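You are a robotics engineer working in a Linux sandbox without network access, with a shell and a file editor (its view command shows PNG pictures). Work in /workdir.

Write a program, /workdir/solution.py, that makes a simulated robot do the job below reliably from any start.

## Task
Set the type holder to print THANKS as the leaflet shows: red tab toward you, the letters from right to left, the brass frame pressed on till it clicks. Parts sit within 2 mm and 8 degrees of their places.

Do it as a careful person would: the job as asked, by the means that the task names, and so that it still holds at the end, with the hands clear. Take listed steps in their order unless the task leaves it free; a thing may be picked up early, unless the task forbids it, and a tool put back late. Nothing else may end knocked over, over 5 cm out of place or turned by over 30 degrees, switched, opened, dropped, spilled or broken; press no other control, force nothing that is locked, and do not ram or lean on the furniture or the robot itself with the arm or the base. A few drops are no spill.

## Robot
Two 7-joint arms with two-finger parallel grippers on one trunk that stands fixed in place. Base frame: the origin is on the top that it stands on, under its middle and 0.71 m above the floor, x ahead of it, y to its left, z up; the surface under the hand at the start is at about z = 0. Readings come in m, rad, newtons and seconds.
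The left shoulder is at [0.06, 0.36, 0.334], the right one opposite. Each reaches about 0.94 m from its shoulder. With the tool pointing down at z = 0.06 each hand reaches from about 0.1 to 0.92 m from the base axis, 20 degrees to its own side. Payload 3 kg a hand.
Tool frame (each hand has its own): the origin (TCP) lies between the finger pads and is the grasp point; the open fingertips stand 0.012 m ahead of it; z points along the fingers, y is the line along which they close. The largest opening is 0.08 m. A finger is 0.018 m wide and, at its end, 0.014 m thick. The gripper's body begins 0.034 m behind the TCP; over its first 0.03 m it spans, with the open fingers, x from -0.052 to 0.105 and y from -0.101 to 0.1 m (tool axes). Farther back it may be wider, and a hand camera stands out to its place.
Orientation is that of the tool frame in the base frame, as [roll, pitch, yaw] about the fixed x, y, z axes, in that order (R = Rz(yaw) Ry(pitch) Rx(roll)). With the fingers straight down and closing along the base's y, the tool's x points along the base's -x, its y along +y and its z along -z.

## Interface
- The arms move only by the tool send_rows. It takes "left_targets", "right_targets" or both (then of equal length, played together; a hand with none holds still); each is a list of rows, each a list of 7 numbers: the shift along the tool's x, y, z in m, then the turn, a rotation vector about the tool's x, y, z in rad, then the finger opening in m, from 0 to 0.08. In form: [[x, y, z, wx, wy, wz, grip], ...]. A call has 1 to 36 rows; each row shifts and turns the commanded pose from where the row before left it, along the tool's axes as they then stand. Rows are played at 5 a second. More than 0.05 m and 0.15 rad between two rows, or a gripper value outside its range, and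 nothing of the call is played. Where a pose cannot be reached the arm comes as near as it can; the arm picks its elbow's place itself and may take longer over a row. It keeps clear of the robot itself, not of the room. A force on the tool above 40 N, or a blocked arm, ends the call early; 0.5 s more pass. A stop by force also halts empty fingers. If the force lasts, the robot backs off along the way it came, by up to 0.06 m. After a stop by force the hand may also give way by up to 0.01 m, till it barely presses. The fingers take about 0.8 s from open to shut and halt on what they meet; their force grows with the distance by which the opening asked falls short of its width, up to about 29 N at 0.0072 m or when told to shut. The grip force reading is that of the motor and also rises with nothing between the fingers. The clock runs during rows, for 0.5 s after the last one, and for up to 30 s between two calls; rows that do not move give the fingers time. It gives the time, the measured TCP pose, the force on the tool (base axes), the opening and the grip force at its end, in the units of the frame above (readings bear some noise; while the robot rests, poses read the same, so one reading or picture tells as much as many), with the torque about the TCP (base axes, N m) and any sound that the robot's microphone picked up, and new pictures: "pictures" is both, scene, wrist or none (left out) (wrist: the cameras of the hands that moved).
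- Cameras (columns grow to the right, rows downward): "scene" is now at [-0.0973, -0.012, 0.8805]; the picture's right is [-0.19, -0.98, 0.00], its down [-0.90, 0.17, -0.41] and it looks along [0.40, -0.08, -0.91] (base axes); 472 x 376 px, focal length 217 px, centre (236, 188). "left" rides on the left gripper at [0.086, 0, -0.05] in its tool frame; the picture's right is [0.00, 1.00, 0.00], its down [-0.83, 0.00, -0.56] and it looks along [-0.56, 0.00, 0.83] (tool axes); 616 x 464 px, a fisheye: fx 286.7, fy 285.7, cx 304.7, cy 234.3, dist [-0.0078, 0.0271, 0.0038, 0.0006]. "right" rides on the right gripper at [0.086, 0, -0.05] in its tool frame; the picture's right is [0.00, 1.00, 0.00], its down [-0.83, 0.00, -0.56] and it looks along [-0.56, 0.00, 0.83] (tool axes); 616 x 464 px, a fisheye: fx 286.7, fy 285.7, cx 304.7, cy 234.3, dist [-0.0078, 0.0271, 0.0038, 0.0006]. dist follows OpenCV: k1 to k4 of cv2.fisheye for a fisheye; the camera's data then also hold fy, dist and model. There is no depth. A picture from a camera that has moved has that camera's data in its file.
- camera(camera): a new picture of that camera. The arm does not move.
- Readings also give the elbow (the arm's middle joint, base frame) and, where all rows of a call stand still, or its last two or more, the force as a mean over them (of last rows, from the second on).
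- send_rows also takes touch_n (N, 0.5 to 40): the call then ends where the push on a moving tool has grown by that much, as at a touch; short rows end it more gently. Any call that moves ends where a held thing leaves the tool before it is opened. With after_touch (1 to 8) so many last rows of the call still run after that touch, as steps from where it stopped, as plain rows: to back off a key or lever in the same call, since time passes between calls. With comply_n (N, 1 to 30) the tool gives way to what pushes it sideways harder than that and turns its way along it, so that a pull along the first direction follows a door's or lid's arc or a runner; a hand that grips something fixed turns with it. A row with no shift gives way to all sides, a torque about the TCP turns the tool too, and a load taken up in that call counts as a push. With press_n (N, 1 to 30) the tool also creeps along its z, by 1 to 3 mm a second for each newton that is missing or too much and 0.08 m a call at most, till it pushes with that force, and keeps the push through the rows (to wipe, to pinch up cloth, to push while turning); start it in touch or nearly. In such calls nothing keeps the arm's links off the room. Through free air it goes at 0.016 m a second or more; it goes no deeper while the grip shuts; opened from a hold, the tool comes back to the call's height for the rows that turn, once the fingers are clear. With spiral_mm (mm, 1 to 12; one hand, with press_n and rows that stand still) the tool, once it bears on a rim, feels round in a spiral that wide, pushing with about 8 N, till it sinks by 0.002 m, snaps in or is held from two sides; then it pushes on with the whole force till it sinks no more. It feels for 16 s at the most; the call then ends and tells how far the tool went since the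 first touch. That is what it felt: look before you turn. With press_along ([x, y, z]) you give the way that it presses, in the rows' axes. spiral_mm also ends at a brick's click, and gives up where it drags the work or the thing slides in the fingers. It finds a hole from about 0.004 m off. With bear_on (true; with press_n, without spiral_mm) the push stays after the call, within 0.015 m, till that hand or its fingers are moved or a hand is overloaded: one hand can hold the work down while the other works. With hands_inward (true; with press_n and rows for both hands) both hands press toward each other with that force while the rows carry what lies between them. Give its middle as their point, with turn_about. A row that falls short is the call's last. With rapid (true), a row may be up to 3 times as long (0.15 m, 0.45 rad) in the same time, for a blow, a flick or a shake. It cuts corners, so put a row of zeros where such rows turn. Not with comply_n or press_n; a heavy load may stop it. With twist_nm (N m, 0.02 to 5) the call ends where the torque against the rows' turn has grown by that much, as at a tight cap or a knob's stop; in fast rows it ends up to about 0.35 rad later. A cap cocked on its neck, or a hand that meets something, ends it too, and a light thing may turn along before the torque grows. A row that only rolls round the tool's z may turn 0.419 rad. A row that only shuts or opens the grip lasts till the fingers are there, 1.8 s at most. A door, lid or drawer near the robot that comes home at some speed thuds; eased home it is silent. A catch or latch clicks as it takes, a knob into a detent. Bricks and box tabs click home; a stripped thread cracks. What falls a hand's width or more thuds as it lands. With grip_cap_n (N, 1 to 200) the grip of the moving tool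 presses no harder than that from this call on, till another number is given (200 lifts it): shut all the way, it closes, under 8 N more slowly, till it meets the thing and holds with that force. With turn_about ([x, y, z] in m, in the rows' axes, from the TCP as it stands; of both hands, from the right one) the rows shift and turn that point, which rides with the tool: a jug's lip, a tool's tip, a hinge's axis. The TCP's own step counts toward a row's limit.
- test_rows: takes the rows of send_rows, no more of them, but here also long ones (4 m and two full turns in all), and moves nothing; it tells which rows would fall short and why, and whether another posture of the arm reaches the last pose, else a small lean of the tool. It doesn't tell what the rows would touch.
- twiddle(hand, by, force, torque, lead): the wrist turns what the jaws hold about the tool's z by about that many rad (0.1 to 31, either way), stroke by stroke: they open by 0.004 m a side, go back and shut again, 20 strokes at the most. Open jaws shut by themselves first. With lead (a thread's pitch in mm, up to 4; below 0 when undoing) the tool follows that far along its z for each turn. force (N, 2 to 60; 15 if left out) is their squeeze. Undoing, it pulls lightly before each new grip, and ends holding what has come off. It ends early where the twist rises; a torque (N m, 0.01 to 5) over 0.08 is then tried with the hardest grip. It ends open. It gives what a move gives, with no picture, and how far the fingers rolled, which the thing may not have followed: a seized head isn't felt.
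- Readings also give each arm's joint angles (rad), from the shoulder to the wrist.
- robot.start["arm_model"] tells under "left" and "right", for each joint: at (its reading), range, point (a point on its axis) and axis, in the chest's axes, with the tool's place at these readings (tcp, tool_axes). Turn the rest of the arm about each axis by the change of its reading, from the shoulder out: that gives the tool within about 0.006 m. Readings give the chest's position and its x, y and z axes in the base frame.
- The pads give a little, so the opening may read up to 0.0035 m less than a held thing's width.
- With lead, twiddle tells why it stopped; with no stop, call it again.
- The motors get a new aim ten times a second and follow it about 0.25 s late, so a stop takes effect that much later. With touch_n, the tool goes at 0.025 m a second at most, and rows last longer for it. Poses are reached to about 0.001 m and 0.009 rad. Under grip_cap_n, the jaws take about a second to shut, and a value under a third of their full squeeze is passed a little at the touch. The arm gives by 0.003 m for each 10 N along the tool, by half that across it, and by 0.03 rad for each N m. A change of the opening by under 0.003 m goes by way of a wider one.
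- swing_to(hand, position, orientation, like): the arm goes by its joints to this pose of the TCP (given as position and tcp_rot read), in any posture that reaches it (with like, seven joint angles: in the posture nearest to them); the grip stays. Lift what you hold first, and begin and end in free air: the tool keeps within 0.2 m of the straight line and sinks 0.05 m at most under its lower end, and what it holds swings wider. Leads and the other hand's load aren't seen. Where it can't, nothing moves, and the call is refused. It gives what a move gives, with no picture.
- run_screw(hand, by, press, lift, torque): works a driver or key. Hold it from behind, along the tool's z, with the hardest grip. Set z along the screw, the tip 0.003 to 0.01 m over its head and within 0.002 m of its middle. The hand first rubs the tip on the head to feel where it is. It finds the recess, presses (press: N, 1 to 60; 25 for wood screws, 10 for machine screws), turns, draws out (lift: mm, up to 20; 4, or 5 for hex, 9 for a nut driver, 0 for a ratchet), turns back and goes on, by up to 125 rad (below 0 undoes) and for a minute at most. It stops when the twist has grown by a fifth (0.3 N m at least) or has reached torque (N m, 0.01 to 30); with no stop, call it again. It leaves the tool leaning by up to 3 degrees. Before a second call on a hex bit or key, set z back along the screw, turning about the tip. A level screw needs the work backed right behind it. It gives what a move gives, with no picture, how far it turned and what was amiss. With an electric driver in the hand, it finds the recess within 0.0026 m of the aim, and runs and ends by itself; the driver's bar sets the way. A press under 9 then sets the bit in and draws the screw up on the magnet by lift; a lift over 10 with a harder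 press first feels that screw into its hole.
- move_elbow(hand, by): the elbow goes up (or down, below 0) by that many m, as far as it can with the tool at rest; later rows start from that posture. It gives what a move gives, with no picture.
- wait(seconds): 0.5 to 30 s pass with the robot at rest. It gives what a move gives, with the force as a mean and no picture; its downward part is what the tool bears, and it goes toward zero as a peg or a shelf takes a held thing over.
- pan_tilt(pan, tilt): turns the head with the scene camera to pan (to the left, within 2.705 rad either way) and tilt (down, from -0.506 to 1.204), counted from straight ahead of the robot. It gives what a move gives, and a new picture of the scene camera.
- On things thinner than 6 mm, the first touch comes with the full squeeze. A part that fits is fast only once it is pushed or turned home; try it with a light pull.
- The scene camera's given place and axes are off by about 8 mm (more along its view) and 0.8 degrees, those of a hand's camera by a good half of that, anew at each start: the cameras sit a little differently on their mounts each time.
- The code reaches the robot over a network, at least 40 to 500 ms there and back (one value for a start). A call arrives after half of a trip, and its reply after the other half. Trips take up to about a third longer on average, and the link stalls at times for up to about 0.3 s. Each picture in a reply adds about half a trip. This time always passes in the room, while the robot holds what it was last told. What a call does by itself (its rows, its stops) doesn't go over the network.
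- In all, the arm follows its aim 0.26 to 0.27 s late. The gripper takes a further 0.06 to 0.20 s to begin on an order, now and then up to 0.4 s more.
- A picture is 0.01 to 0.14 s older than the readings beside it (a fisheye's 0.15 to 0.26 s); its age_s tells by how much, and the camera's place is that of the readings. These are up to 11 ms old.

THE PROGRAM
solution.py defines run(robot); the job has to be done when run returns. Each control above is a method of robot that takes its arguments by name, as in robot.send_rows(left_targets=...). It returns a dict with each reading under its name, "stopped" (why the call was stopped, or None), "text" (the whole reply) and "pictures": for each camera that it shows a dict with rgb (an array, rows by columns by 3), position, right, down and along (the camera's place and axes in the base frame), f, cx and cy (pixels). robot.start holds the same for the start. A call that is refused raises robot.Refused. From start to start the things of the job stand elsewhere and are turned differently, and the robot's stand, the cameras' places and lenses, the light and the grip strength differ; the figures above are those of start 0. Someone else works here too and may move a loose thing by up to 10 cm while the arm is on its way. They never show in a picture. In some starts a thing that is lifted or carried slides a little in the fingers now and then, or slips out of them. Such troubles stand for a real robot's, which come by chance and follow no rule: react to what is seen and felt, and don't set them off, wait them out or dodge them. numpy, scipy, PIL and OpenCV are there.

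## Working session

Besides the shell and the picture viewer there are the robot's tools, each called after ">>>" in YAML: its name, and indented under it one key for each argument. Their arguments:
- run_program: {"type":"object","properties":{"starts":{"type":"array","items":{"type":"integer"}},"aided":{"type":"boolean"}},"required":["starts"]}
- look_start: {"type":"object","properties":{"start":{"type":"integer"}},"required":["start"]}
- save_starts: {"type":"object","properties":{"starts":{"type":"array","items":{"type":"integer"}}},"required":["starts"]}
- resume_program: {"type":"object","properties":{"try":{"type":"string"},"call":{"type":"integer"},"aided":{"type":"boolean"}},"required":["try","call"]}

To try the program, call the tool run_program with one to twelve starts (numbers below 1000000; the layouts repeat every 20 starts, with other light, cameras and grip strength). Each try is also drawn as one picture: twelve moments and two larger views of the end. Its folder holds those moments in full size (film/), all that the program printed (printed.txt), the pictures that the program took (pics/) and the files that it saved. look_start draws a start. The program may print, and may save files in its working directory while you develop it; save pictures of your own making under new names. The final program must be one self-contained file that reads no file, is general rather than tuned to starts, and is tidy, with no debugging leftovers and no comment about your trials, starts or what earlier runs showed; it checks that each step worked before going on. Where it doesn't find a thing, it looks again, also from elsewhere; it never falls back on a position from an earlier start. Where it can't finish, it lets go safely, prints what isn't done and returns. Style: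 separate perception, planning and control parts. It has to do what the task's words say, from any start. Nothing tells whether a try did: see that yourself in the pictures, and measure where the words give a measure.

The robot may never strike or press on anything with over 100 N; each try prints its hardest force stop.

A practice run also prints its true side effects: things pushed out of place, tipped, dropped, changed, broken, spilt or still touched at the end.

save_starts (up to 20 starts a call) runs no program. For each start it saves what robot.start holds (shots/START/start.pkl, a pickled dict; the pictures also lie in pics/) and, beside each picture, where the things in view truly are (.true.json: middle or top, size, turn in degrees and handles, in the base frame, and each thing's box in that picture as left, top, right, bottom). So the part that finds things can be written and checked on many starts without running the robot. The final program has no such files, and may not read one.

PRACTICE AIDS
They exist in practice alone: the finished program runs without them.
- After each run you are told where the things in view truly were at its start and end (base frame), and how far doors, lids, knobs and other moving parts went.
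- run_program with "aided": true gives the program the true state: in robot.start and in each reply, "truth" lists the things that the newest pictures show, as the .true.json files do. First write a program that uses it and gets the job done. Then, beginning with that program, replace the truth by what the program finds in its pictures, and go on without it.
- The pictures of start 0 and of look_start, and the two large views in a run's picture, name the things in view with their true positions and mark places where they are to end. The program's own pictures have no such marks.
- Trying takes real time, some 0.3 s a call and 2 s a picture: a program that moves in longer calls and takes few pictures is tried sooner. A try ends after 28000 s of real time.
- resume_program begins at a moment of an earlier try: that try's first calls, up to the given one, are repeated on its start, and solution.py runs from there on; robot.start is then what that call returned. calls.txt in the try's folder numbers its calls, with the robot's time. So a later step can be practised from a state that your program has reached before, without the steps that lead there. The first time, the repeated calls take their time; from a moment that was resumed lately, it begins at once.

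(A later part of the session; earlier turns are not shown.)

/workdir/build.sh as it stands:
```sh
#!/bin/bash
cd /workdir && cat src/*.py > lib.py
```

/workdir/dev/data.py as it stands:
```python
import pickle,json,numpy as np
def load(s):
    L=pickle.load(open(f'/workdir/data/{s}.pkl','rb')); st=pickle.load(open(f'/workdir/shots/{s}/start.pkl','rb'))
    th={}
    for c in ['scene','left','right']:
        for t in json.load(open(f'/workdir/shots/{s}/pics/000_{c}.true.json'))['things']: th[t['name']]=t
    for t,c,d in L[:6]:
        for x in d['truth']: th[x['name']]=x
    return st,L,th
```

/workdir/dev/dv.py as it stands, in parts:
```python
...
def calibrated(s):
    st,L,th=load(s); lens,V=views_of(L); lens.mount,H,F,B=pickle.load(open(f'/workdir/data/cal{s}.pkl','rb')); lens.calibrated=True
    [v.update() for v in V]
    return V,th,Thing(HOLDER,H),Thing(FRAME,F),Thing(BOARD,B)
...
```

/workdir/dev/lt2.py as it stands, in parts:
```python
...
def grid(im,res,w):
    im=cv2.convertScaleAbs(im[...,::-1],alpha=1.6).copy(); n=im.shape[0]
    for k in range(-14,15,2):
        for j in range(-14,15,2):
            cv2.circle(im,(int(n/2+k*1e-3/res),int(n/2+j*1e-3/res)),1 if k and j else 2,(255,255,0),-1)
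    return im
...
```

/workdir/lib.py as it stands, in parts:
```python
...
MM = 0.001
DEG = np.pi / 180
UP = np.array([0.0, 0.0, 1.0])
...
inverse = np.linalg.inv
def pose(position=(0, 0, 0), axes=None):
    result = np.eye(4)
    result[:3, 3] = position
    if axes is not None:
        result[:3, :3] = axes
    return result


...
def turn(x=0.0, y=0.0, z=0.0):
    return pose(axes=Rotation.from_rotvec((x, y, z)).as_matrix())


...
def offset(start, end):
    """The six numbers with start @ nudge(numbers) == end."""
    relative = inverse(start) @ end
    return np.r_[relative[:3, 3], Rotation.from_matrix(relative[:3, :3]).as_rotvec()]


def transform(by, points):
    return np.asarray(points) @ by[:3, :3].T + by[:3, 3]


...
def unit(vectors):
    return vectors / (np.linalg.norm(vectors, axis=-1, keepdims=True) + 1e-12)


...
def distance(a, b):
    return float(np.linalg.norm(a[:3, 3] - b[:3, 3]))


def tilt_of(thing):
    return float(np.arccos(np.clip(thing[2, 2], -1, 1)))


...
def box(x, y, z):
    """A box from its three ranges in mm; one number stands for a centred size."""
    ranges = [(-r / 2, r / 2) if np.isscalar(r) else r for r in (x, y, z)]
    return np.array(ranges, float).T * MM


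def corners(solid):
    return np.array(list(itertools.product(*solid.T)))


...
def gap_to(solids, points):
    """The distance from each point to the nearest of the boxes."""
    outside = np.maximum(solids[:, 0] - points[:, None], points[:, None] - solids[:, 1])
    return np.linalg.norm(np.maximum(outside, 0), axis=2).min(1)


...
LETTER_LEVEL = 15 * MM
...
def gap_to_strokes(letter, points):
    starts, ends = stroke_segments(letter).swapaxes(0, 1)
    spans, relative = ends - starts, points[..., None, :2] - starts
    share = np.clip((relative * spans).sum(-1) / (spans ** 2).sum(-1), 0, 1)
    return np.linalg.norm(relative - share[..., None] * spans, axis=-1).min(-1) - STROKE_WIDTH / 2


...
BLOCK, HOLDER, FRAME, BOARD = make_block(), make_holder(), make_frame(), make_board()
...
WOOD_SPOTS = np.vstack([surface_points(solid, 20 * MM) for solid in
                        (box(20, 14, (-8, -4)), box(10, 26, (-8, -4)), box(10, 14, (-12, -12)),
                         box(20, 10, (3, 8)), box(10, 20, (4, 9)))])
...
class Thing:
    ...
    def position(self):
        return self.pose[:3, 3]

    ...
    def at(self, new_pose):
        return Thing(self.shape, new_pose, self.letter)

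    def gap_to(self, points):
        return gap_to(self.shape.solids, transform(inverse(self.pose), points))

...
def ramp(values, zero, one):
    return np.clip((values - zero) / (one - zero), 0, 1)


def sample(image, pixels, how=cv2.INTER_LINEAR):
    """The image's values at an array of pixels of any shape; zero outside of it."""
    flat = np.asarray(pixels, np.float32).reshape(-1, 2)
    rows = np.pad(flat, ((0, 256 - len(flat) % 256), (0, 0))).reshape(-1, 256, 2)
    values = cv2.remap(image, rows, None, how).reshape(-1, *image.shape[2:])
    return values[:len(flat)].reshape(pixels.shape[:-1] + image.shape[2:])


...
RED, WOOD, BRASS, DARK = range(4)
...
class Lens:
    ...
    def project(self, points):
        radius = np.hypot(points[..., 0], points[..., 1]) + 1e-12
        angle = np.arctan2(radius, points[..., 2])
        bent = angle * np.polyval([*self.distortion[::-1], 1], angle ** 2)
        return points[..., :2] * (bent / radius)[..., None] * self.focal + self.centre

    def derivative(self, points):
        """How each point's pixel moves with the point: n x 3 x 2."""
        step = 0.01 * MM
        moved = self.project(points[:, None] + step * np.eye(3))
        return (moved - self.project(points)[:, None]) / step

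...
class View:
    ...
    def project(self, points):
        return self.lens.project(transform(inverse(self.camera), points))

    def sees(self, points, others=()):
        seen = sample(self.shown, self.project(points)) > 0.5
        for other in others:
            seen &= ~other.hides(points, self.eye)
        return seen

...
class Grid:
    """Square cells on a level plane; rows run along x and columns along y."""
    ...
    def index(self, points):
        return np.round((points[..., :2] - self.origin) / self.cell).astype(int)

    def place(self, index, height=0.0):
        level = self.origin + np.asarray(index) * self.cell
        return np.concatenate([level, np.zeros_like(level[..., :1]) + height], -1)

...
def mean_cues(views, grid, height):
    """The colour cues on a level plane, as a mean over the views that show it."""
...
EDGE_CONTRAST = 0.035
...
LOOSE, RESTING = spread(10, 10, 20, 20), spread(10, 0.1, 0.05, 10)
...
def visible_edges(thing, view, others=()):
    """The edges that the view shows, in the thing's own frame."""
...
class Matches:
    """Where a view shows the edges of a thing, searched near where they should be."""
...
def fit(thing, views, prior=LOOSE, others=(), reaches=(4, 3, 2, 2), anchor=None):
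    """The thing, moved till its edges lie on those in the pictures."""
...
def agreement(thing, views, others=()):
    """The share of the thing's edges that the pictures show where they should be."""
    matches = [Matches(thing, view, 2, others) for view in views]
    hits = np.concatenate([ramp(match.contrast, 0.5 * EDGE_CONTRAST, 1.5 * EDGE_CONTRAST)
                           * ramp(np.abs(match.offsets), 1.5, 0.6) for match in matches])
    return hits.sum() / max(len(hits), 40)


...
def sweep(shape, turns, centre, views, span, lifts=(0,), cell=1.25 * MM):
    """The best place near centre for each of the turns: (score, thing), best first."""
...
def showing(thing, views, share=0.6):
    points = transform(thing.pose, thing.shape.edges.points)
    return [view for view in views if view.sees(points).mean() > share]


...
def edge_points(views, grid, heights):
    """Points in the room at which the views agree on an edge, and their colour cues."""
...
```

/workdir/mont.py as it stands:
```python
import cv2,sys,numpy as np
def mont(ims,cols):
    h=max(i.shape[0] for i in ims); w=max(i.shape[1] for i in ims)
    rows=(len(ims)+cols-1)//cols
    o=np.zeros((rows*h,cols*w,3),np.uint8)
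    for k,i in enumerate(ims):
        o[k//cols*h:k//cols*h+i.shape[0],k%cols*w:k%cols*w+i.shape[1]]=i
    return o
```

View /workdir/v/a.png

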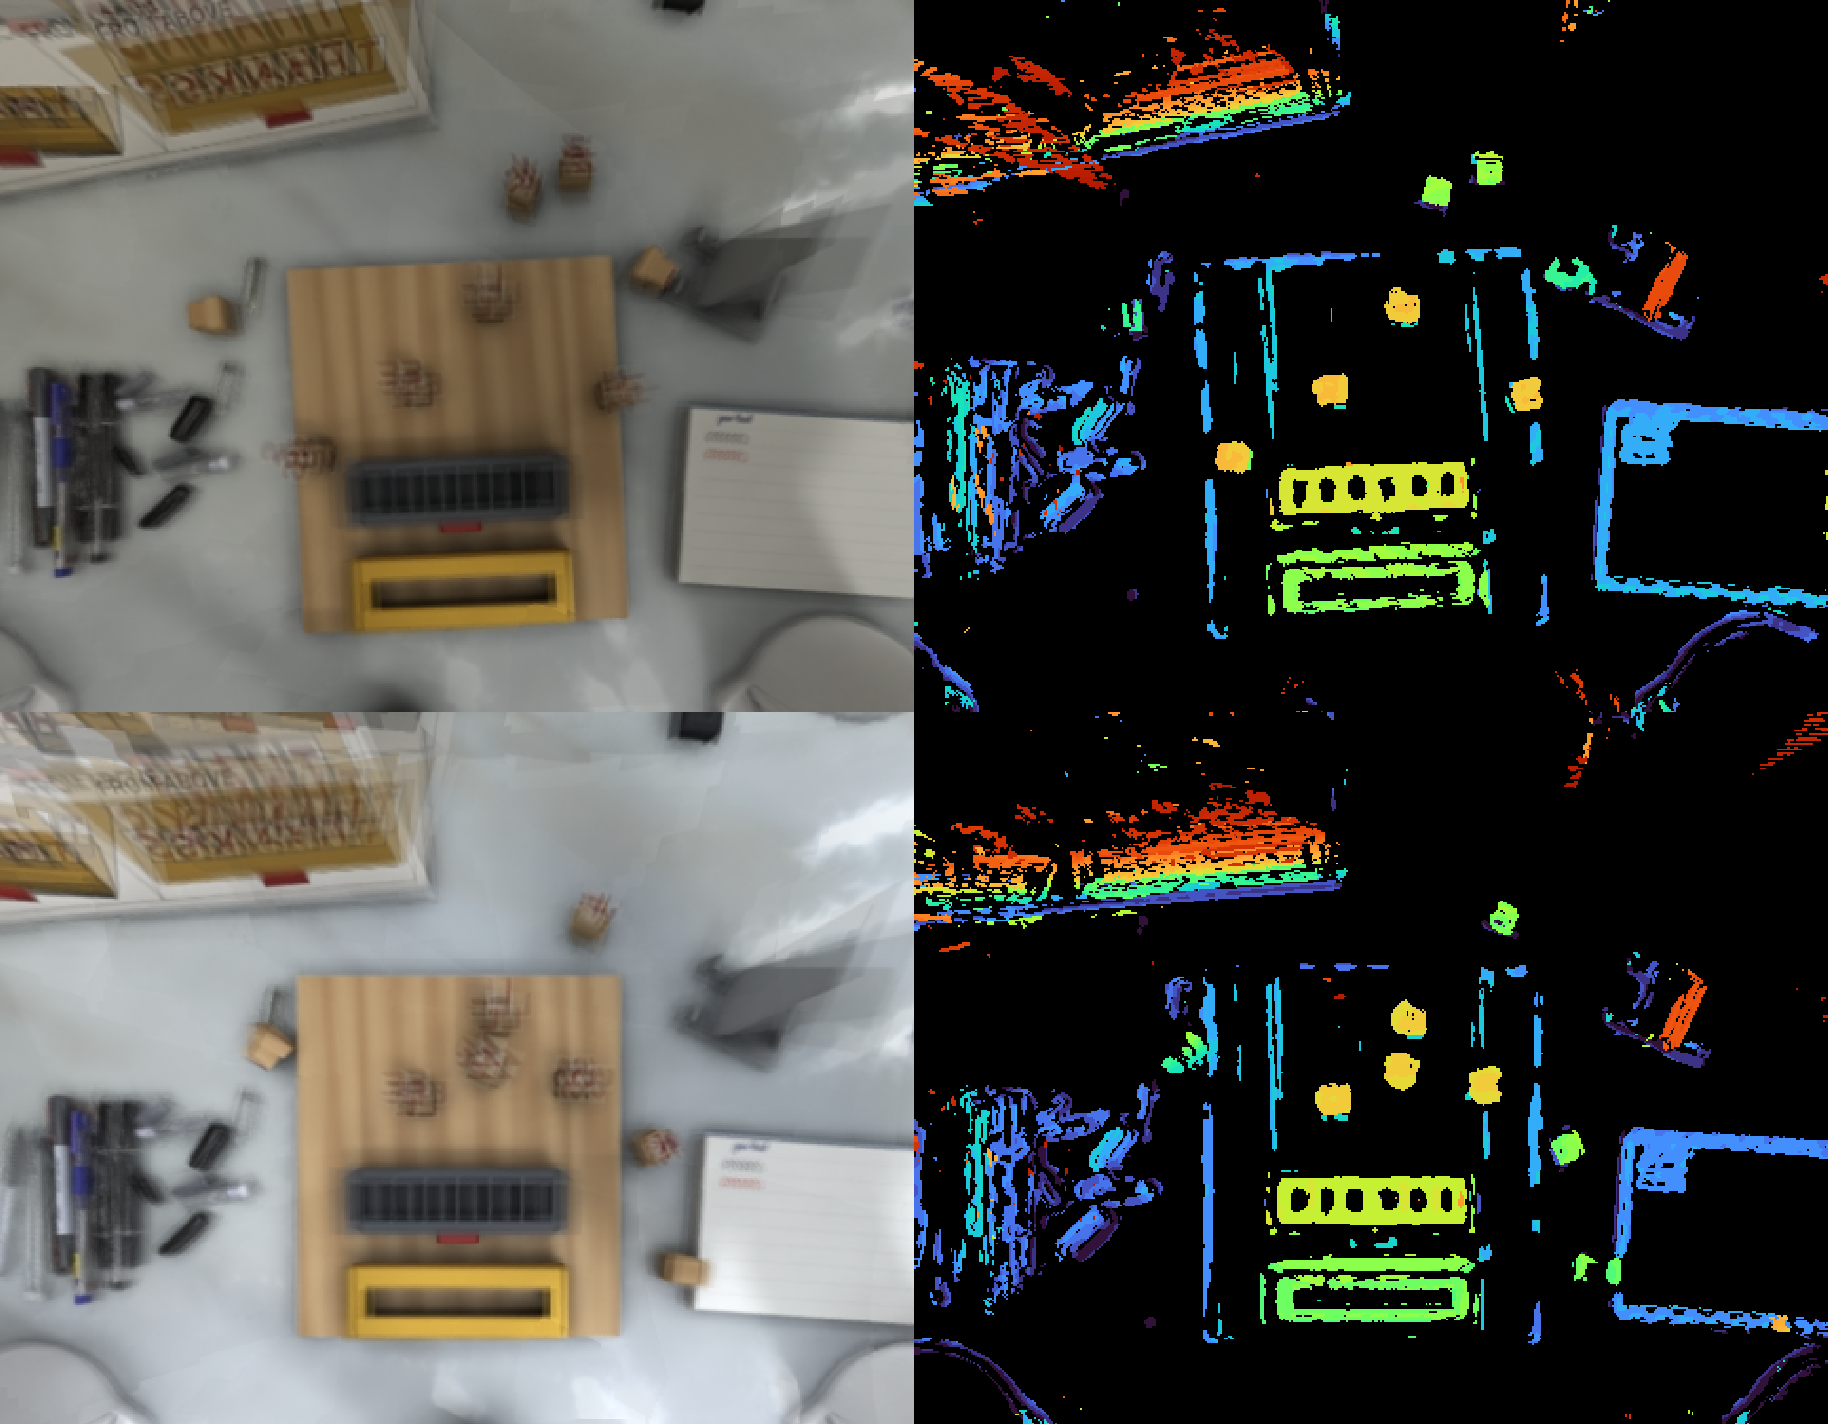

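```bash
cd /workdir && cat > src/g_blocks.py <<'E'
# =============================================================================
# Perception: letter blocks
# =============================================================================
def turns_of(tilts, ways, yaw_step, yaw_range=360):
    """Turns of a block: tipped by each tilt about each level way of its own, then yawed."""
    return [turn(z=yaw * DEG) @ turn(*(tilt * DEG * np.array([np.cos(way * DEG), np.sin(way * DEG)])))
            for tilt in tilts for way in ways for yaw in range(0, yaw_range, yaw_step)]


UPRIGHT_TURNS = turns_of([0], [0], 10, 180)
RESTING_TURNS = (UPRIGHT_TURNS + turns_of([90], [90], 10) + turns_of([103], [0], 10)
                 + turns_of([180], [0], 10, 180) + turns_of([30], [0, 45, 90, 135], 20))
OTHER_TURNS = turns_of([45, 65, 90, 120, 150], [0, 45, 90, 135], 20)
SMALL_TURNS = [turn(*(np.array(angles) * DEG)) for angles in itertools.product((-9, 0, 9), repeat=3)]
FACE_GRID = Grid((0, 0), 9 * MM, 0.75 * MM)
FACE = FACE_GRID.place(np.moveaxis(np.indices(FACE_GRID.shape), 0, -1), LETTER_LEVEL)
FACE_PRINTS = {(letter, quarter): np.rot90(ramp(gap_to_strokes(letter, FACE), 1.2 * MM, -0.6 * MM), quarter)
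               for letter in STROKES for quarter in range(4)}


def read_letter(block, views, others=()):
    """The block with its letter, turned to suit it, and how sure that is (None if unseen)."""
    points = transform(block.pose, FACE)
    total = weights = 0
    for view in views:
        eye = transform(inverse(block.pose), view.eye) - LETTER_LEVEL * UP
        if unit(eye)[2] > 0.4:
            seen = view.sees(points.reshape(-1, 3), others).reshape(FACE_GRID.shape)
            weight = seen * (unit(eye)[2] ** 3 / (eye @ eye))
            total = total + weight * sample(view.cues[..., RED].copy(), view.project(points))
            weights = weights + weight
    if np.mean(weights > 0) < 0.8:
        return block, None
    red = (total / (weights + 1e-9))[weights > 0]
    scores = {key: unit(red - red.mean()) @ unit(face[weights > 0] - face[weights > 0].mean())
              for key, face in FACE_PRINTS.items()}
    letter, quarter = max(scores, key=scores.get)
    score = scores[letter, quarter] * ramp(red.std(), 0.05, 0.15)
    if score < 0.65:
        return Thing(BLOCK, block.pose), score
    return Thing(BLOCK, block.pose @ turn(z=quarter * np.pi / 2), letter), score


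def block_score(block, views, others=()):
    """How well edges and colours of the pictures bear the block out, up to 1."""
    points = transform(block.pose, WOOD_SPOTS)
    cues = np.vstack([sample(view.cues, view.project(points[view.sees(points, [block, *others])]))
                      for view in views])
    wooden = np.minimum(cues[:, WOOD] + cues[:, BRASS], 1).sum() / max(len(cues), 1)
    return agreement(block, views, others) * ramp(wooden, 0.3, 0.9)


def refine_block(block, views, others=(), prior=LOOSE):
    """(score, block) with the edges fitted and the letter read where it shows."""
    block = fit(block, views, prior, others, (3, 2, 2))
    block, sureness = read_letter(block, views, others)
    block = fit(block, views, prior, others, (3, 2, 2))
    block, sureness = read_letter(block, views, others)
    factor = 0.9 if sureness is None else 0.6 + 0.4 * ramp(sureness, 0.3, 0.85)
    return block_score(block, views, others) * factor, block


def nearest_views(point, views, count):
    around = point + corners(box(24, 24, 20))
    usable = [view for view in views if view.sees(around).mean() > 0.8]
    return sorted(usable, key=lambda view: np.linalg.norm(view.eye - point))[:count]


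def find_block(near, views, others=(), span=12 * MM):
    """(score, block) for the block that best explains the pictures near a point."""
    views = nearest_views(near, views, 6)
    best = (0, None)
    if len(views) < 2:
        return best
    lifts = np.arange(-12, 12.1, 2.5) * MM
    for turns, count, enough in ((UPRIGHT_TURNS, 1, 0.6), (RESTING_TURNS, 5, 0.6), (OTHER_TURNS, 4, 0)):
        tried = []
        for _, guess in sweep(BLOCK, turns, near, views, span, lifts):
            if len(tried) < count and all(turn_between(guess, other) > 25 * DEG for other in tried):
                tried.append(guess)
        for guess in tried:
            closer = [small @ guess.pose for small in SMALL_TURNS]
            guess = sweep(BLOCK, closer, guess.position, views, 3 * MM, lifts[3:-3])[0][1]
            best = max(best, refine_block(guess, views, others), key=lambda pair: pair[0])
        if best[0] > enough and (turns is not UPRIGHT_TURNS or best[1].letter):
            break
    return best


def turn_between(first, second):
    """The angle between two things that look the same after a half turn."""
    return min(np.linalg.norm(offset(first.pose, second.pose @ turn(z=half))[3:]) for half in (0, np.pi))


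def block_seeds(points, cues, views, grid, large):
    """Places that may hold a block, likeliest first: raised warm edges, or wood off the board."""
    warm = (cues[:, RED] + cues[:, WOOD] > 0.35) & (points[:, 2] > 15 * MM) & (points[:, 2] < 66 * MM)
    points = points[warm & np.all([thing.gap_to(points) > 5 * MM for thing in large], 0)]
    count, top = np.zeros(grid.shape), np.zeros(grid.shape)
    count[tuple(grid.index(points).T)] = 1
    np.maximum.at(top, tuple(grid.index(points).T), points[:, 2])
    cells = grid.place(np.moveaxis(np.indices(grid.shape), 0, -1), 10 * MM).reshape(-1, 3)
    free = np.all([thing.gap_to(cells) > 4 * MM for thing in large], 0).reshape(grid.shape)
    wood = (mean_cues(views, grid, 12 * MM)[..., WOOD] > 0.7) & free
    blur = lambda layer: cv2.GaussianBlur(layer.astype(np.float32), (0, 0), 7 * MM / grid.cell)
    raised = blur(count)
    strength = raised + 0.5 * blur(wood)
    peaks = (strength == ndimage.maximum_filter(strength, int(16 * MM / grid.cell))) & (strength > 0.06)
    level = np.where(raised > 0.03, blur(top) / (raised + 1e-9) - 10 * MM, 13 * MM)
    order = sorted(map(tuple, np.argwhere(peaks)), key=lambda peak: -strength[peak])
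    return [grid.place(peak, max(level[peak], 13 * MM)) for peak in order]


E
./build.sh; cat > dev/t4.py <<'E'
from dv import *
import os
for s in map(int,sys.argv[1:]):
    V,th,H,F,B=calibrated(s); V=V[:9]
    g=Grid(B.position+[.06,0,0],(.24,.30),.0015)
    f=f'/workdir/data/pts{s}.pkl'
    if not os.path.exists(f): pickle.dump(edge_points(V,g,np.r_[-6:54:2,54:100:3]*MM),open(f,'wb'))
    P,C=pickle.load(open(f,'rb')); t0=time.time()
    seeds=block_seeds(P,C,V,g,[H,F,B]); found=[]; rej=[]
    for sd in seeds[:18]:
        if any(b.gap_to(sd[None])[0]<6*MM for _,b in found): continue
        sc,b=find_block(sd,V,[H,F]+[b for _,b in found])
        if sc>0.4 and all(distance(b.pose,o.pose)>.015 for _,o in found): found.append((sc,b))
        else: rej.append(round(float(sc),2))
    line=[]; used=[]
    for n in 'thanksel':
        t=th.get(f'letter {n} block')
        if not t: continue
        m=min(found,key=lambda x:np.linalg.norm(x[1].position-t['centre'])); b=m[1]; e=np.linalg.norm(transform(b.pose,[0,0,.002])-t['centre'])*1e3; used.append(b)
        yaw=np.degrees(np.arctan2(b.pose[1,0],b.pose[0,0]))-t['yaw']; per=180 if n in 'hns' else 360; yaw=(yaw+per/2)%per-per/2
        bad=e>2 or abs(tilt_of(b.pose)/DEG-t['tilt'])>5 or (b.letter or '').lower()!=n or (t['tilt']<5 and abs(yaw)>2)
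        line.append(f"{n}{m[0]:.2f}"+(f"[{b.letter} e{e:.1f} t{tilt_of(b.pose)/DEG:.0f}/{t['tilt']} y{yaw:.0f}]" if bad or t['tilt'] else ''))
    print(s,' '.join(line),'extra',[(round(float(c),2),b.letter) for c,b in found if b not in used],'rej',rej,'t%.0f'%(time.time()-t0),flush=True)
    pickle.dump([(b.pose,b.letter) for _,b in found],open(f'/workdir/data/blk{s}.pkl','wb'))
E
cat > dev/par.sh <<'E'
#!/bin/bash
cd /workdir/dev; export OMP_NUM_THREADS=1 OPENBLAS_NUM_THREADS=1
python $1 0 1 2 3 4 5 6 7 8 9 > /tmp/o1 2>&1 & python $1 10 11 12 13 14 15 16 17 18 19 >/tmp/o2 2>&1; wait; cat /tmp/o1 /tmp/o2
E
chmod +x dev/par.sh; dev/par.sh t4.py
```

```text
0 t0.62 h0.78 a0.72 n0.63 k0.62[K e0.4 t91/90 y126] s0.44 e0.86 l0.84 extra [(0.48, None), (0.5, None), (0.6, None), (0.58, 'S'), (0.52, None), (0.44, 'T')] rej [0.32, 0.34, 0.38] t31
1 t0.74[T e0.4 t102/103 y-0] h0.82 a0.59 n0.80[None e0.7 t90/90 y-4] k0.63[None e0.8 t103/103 y-0] s0.86 e0.87 l0.84 extra [(0.43, 'H'), (0.66, 'T'), (0.42, 'N'), (0.49, 'K'), (0.48, 'A'), (0.64, 'S'), (0.48, None), (0.55, None), (0.41, None)] rej [] t57
2 t0.73 h0.62 a0.64 n0.68[None e0.4 t102/103 y0] k0.87 s0.88 e0.83 l0.87 extra [(0.58, None), (0.4, 'H'), (0.54, 'A'), (0.5, 'S'), (0.49, None), (0.57, None), (0.44, 'T'), (0.61, None)] rej [0.38, 0.34] t33
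3 t0.62 h0.76[None e0.4 t90/90 y75] a0.87 n0.61 k0.90 s0.90 e0.84 l0.86 extra [(0.6, 'T'), (0.47, None), (0.56, 'S'), (0.4, 'A'), (0.58, None), (0.45, None)] rej [0.37, 0.38, 0.4] t34
4 t0.58 h0.72 a0.76[None e0.9 t88/90 y113] n0.81 k0.81 s0.85[S e1.1 t30/29 y1] e0.84 l0.85 extra [(0.65, 'T'), (0.42, 'A'), (0.57, 'S'), (0.41, 'K'), (0.42, None), (0.55, None)] rej [0.39, 0.37, 0.51] t65
5 t0.90 h0.87 a0.80[None e1.0 t89/90 y-121] n0.67 k0.81[None e0.7 t103/103 y180] s0.76 e0.89 l0.86 extra [(0.41, 'K'), (0.61, 'S'), (0.6, 'T'), (0.47, None), (0.49, None), (0.48, None)] rej [0.37, 0.38] t45
6 t0.65 h0.85 a0.57 n0.86 k0.86 s0.75[None e0.8 t102/103 y0] e0.87 l0.84 extra [(0.47, 'K'), (0.45, 'A'), (0.4, 'N'), (0.44, None), (0.42, None), (0.45, None)] rej [0.34, 0.4, 0.3, 0.39] t32
7 t0.83 h0.67 a0.70[None e0.5 t102/103 y180] n0.84 k0.65[None e0.6 t91/90 y-121] s0.60 e0.86 l0.82 extra [(0.41, 'H'), (0.66, 'S'), (0.51, None), (0.6, 'T'), (0.57, None)] rej [0.32, 0.4, 0.4, 0.24, 0.24] t55
8 t0.60[T e0.5 t92/90 y-118] h0.70 a0.71 n0.79 k0.59 s0.84 e0.84 l0.78 extra [(0.4, None), (0.45, 'A'), (0.46, 'K'), (0.53, None), (0.53, None), (0.57, None)] rej [0.33, 0.33, 0.34, 0.39] t56
9 t0.77 h0.81 a0.73[None e0.4 t101/103 y-180] n0.83 k0.74[K e1.0 t43/44 y-2] s0.84 e0.83 l0.83 extra [(0.47, 'A'), (0.57, 'T'), (0.41, None), (0.49, 'N'), (0.51, 'K'), (0.5, None)] rej [0.38] t54
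10 t0.75 h0.76 a0.76[A e0.7 t13/13 y0] n0.69 k0.58 s0.78 e0.79 l0.73 extra [(0.48, 'T'), (0.48, 'A'), (0.53, None), (0.44, None), (0.51, None), (0.47, None)] rej [0.39, 0.49, 0.38] t52
11 t0.70 h0.80[None e1.8 t179/180 y0] a0.89 n0.76[None e0.9 t96/97 y1] k0.75 s0.85 e0.86 l0.84 extra [(0.52, 'K'), (0.62, 'S'), (0.41, 'A'), (0.64, 'T'), (0.49, None), (0.52, None), (0.59, None), (0.46, None)] rej [0.37, 0.38] t53
12 t0.69[None e0.9 t102/103 y-179] h0.47 a0.70 n0.80 k0.82 s0.66 e0.79 l0.79 extra [(0.4, 'T'), (0.46, None), (0.44, 'K'), (0.5, 'A'), (0.52, None), (0.47, None), (0.54, None)] rej [0.4, 0.42, 0.33] t57
13 t0.84 h0.79[None e0.5 t102/103 y0] a0.75 n0.79[None e0.7 t101/103 y-0] k0.79[K e0.6 t33/33 y-0] s0.90 e0.86 l0.85 extra [(0.65, 'T'), (0.43, 'H'), (0.47, 'A'), (0.53, 'N'), (0.51, 'K'), (0.54, None), (0.61, 'S'), (0.6, None)] rej [0.58] t39
14 t0.85[T e0.8 t34/34 y1] h0.85 a0.81[A e0.9 t103/103 y1] n0.75 k0.83 s0.88 e0.81 l0.80 extra [(0.46, 'H'), (0.41, 'N'), (0.56, 'S'), (0.66, 'T'), (0.47, 'A'), (0.5, None), (0.5, None)] rej [] t47
15 t0.79[None e0.7 t102/103 y-1] h0.88 a0.64 n0.68 k0.55 s0.83 e0.83 l0.78 extra [(0.65, 'T'), (0.59, 'S'), (0.43, 'A'), (0.51, None), (0.55, None)] rej [0.39, 0.37, 0.39, 0.25] t43
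16 t0.87 h0.75[None e0.4 t90/90 y51] a0.83[None e0.6 t89/90 y39] n0.73 k0.82 s0.87 e0.85 l0.87 extra [(0.62, 'S'), (0.42, 'N'), (0.42, 'K'), (0.6, 'T'), (0.59, None), (0.51, None)] rej [0.37, 0.38] t21
17 t0.77[None e1.9 t90/90 y-89] h0.86 a0.83 n0.88 k0.68 s0.70 e0.82 l0.80 extra [(0.4, 'K'), (0.64, 'T'), (0.59, 'S'), (0.49, None), (0.4, 'H'), (0.43, None), (0.44, None)] rej [0.38, 0.51, 0.46] t57
18 t0.74[None e0.8 t100/103 y180] h0.82 a0.73[None e0.6 t89/90 y162] n0.75 k0.76 s0.69[S e0.3 t33/32 y0] e0.72[E e1.6 t7/0 y0] l0.79 extra [(0.42, 'H'), (0.55, 'A'), (0.61, 'T'), (0.44, 'K'), (0.57, 'N'), (0.51, None), (0.44, None)] rej [0.35] t60
19 t0.83 h0.62 a0.63 n0.82 k0.60 s0.82 e0.81 l0.79 extra [(0.42, None), (0.42, None), (0.47, None), (0.4, None)] rej [0.37, 0.37, 0.3, 0.4] t49
```

```bash
cd /workdir && ls src dev && cat > dev/t5.py <<'E'
from dv import *
from collections import defaultdict
acc=defaultdict(list)
def collect(name,thing,views,others):
    for v in views:
        m=Matches(thing,v,2,others)
        if not len(m.points): continue
        e=visible_edges(thing,v,others); T=inverse(v.camera)@thing.pose
        rate=np.einsum('nij,nj->ni',v.lens.derivative(transform(T,e.points)),m.normals)@T[:3,:3]
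        for p,a,r,o,c in zip(e.points,e.along,rate,m.offsets,m.contrast):
            if c<EDGE_CONTRAST or abs(a).max()<.999 or (name=='block' and p[2]>.0141): continue
            ax=abs(a).argmax(); sg=np.r_[np.sign(p[:2]),1]; q=np.round(p*sg*1e3,1); q[ax]=0
            if name=='holder' and q[0] and q[0]<79: continue
            acc[name,ax,tuple(q)].append(np.r_[r*sg*1e-3,o])
ex=[]
for s in range(20):
    V,th,H,F,B=calibrated(s)
    bl=[Thing(BLOCK,p,l) for p,l in pickle.load(open(f'/workdir/data/blk{s}.pkl','rb'))]
    real=[b for b in bl if min(np.linalg.norm(b.position-t['centre']) for n,t in th.items() if 'letter' in n)<.006]
    ex+=[(s,round(b.bottom*1e3),round(tilt_of(b.pose)/DEG),round((b.position[0]-B.position[0])*1e3)) for b in bl if b not in real]
    for b in real:
        vs=[v for v in V if np.linalg.norm(v.eye-b.position)<.2 and v.sees(b.position[None])[0]]
        if len(vs)>=2:
            oth=[o for o in real if o is not b]+[H,F]; b=fit(b,vs,others=oth); collect('block',b,vs,oth)
    collect('frame',F,showing(F,V[6:9]),[H]); collect('holder',H,V[6:9],[F])
for k in sorted(acc):
    A=np.array(acc[k]); c=[i for i in range(3) if i!=k[1]]; w=np.ones(len(A))
    for _ in range(5):
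        x=np.linalg.lstsq(A[:,c]*w[:,None],A[:,3]*w,rcond=None)[0]; r=A[:,3]-A[:,c]@x; w=1/np.sqrt(1+(r/.4)**2)
    print(k[0],'along','xyz'[k[1]],[float(k[2][i]) for i in c],'n',len(A),'corr mm',x.round(2),'mad px %.2f'%np.median(abs(r)))
ex=np.array(ex); print('extras bottom',np.sort(ex[:,1])[:25],'dx',np.sort(ex[:,3])[:10])
E
cd dev && python t5.py; python -c "
import pickle; st=pickle.load(open('/workdir/shots/0/start.pkl','rb')); m=st['arm_model']['right']
for k,v in m.items():
    print(k, v if k!='joints' else '')
    if k=='joints':
        for j in v: print('  ',j)
"
```

```text
dev:
ba0.py
base.py
col.py
data.py
dv.py
e1.py
e2.py
e3.py
e4.py
e5.py
geo0.py
lt.py
lt2.py
par.sh
t1.py
t2.py
t3.py
t4.py

src:
a_geometry.py
b_models.py
c_views.py
d_fitting.py
e_search.py
f_stereo.py
g_blocks.py
block along x [1.3, 14.0] n 127 corr mm [0.13 0.33] mad px 0.15
block along x [1.3, 14.1] n 25 corr mm [1.63 6.16] mad px 0.10
block along x [4.0, 14.0] n 8 corr mm [-0.25 -0.31] mad px 0.10
block along x [5.5, 14.0] n 127 corr mm [-0.07  0.09] mad px 0.21
block along x [5.5, 14.1] n 14 corr mm [-3.95 13.91] mad px 0.05
block along x [8.1, 14.0] n 157 corr mm [0.05 0.24] mad px 0.22
block along x [8.1, 14.1] n 18 corr mm [ 2.42 12.6 ] mad px 0.09
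block along x [9.5, 14.0] n 1492 corr mm [ 0.03 -0.07] mad px 0.36
block along x [10.0, 0.0] n 701 corr mm [-0.06 -0.3 ] mad px 0.30
block along x [10.0, 13.0] n 1708 corr mm [-0.33  0.28] mad px 0.46
block along x [13.0, -12.0] n 1203 corr mm [-0.16  0.09] mad px 0.28
block along x [13.0, 0.0] n 1234 corr mm [-0.16 -0.44] mad px 0.42
block along y [1.3, 14.0] n 64 corr mm [0.19 0.39] mad px 0.17
block along y [1.3, 14.1] n 8 corr mm [-206669.7  -867050.82] mad px 0.04
block along y [4.4, 14.0] n 168 corr mm [-0.22  0.46] mad px 0.16
block along y [4.4, 14.1] n 14 corr mm [ 0.11 -0.07] mad px 0.17
block along y [7.0, 14.0] n 270 corr mm [0.12 0.29] mad px 0.12
block along y [7.0, 14.1] n 40 corr mm [-0.45 -2.26] mad px 0.27
block along y [9.5, 14.0] n 1517 corr mm [ 0.03 -0.22] mad px 0.34
block along y [10.0, -12.0] n 1551 corr mm [-0.14  0.07] mad px 0.27
block along y [10.0, 0.0] n 389 corr mm [-0.12 -0.53] mad px 0.42
block along y [10.0, 13.0] n 1775 corr mm [-0.35  0.28] mad px 0.48
block along z [10.0, 10.0] n 1654 corr mm [-0.19 -0.19] mad px 0.34
block along z [10.0, 13.0] n 1685 corr mm [-0.17 -0.17] mad px 0.30
frame along x [10.5, 0.0] n 3784 corr mm [ 0.4  -0.24] mad px 0.24
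frame along x [27.0, -15.0] n 1647 corr mm [-0.06  0.68] mad px 0.40
frame along x [27.0, 0.0] n 3565 corr mm [-0.12  0.13] mad px 0.16
frame along y [69.0, 0.0] n 541 corr mm [ 0.43 -0.02] mad px 0.25
frame along y [83.0, -15.0] n 251 corr mm [-0.09  0.95] mad px 0.17
frame along y [83.0, 0.0] n 1156 corr mm [-0.16  0.23] mad px 0.19
frame along z [83.0, 27.0] n 406 corr mm [-0.09 -0.09] mad px 0.29
holder along x [13.3, 0.0] n 3600 corr mm [ 0.13 -0.01] mad px 0.18
holder along x [24.0, 0.0] n 3824 corr mm [-0.12  0.18] mad px 0.23
holder along y [80.0, 0.0] n 1150 corr mm [-0.07 -0.01] mad px 0.16
extras bottom [-11  -6  -6  -5  -4  -4  -3  -2   3   3   4   4   6   6   6   7   7   8  10  11  12  12  12  12  12] dx [-108  -95  -94  -91  -90  -90  213  214  215  217]
at [0.06615, -0.49637, 0.07261, 2.56755, 0.03944, 1.06971, 0.111]
range [[-2.86234, 2.86234], [-1.72788, 1.72788], [-2.86234, 2.86234], [0.10472, 3.03687], [-2.86234, 2.86234], [-0.57596, 3.12414], [-3.64774, 2.07694]]
point [[0.06, -0.36, 0.0], [0.06, -0.36, 0.0], [-0.0902, -0.37, 0.2779], [-0.0184, -0.3592, 0.3171], [0.3554, -0.3142, 0.2049], [0.3554, -0.3142, 0.2049], [0.4428, -0.3045, 0.0979]]
axis [[0.0, 0.0, 1.0], [-0.0661, 0.9978, 0.0], [-0.4752, -0.0315, 0.8793], [-0.1296, 0.991, -0.0345], [0.8716, 0.0972, -0.4804], [-0.1109, 0.9938, 0.0], [0.0, 0.0, -1.0]]
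slides [False, False, False, False, False, False, False]
tcp [0.4428, -0.3045, -0.0021]
tool_axes [[-1.0, -0.0001, 0.0], [-0.0001, 1.0, 0.0], [0.0, 0.0, -1.0]]
```

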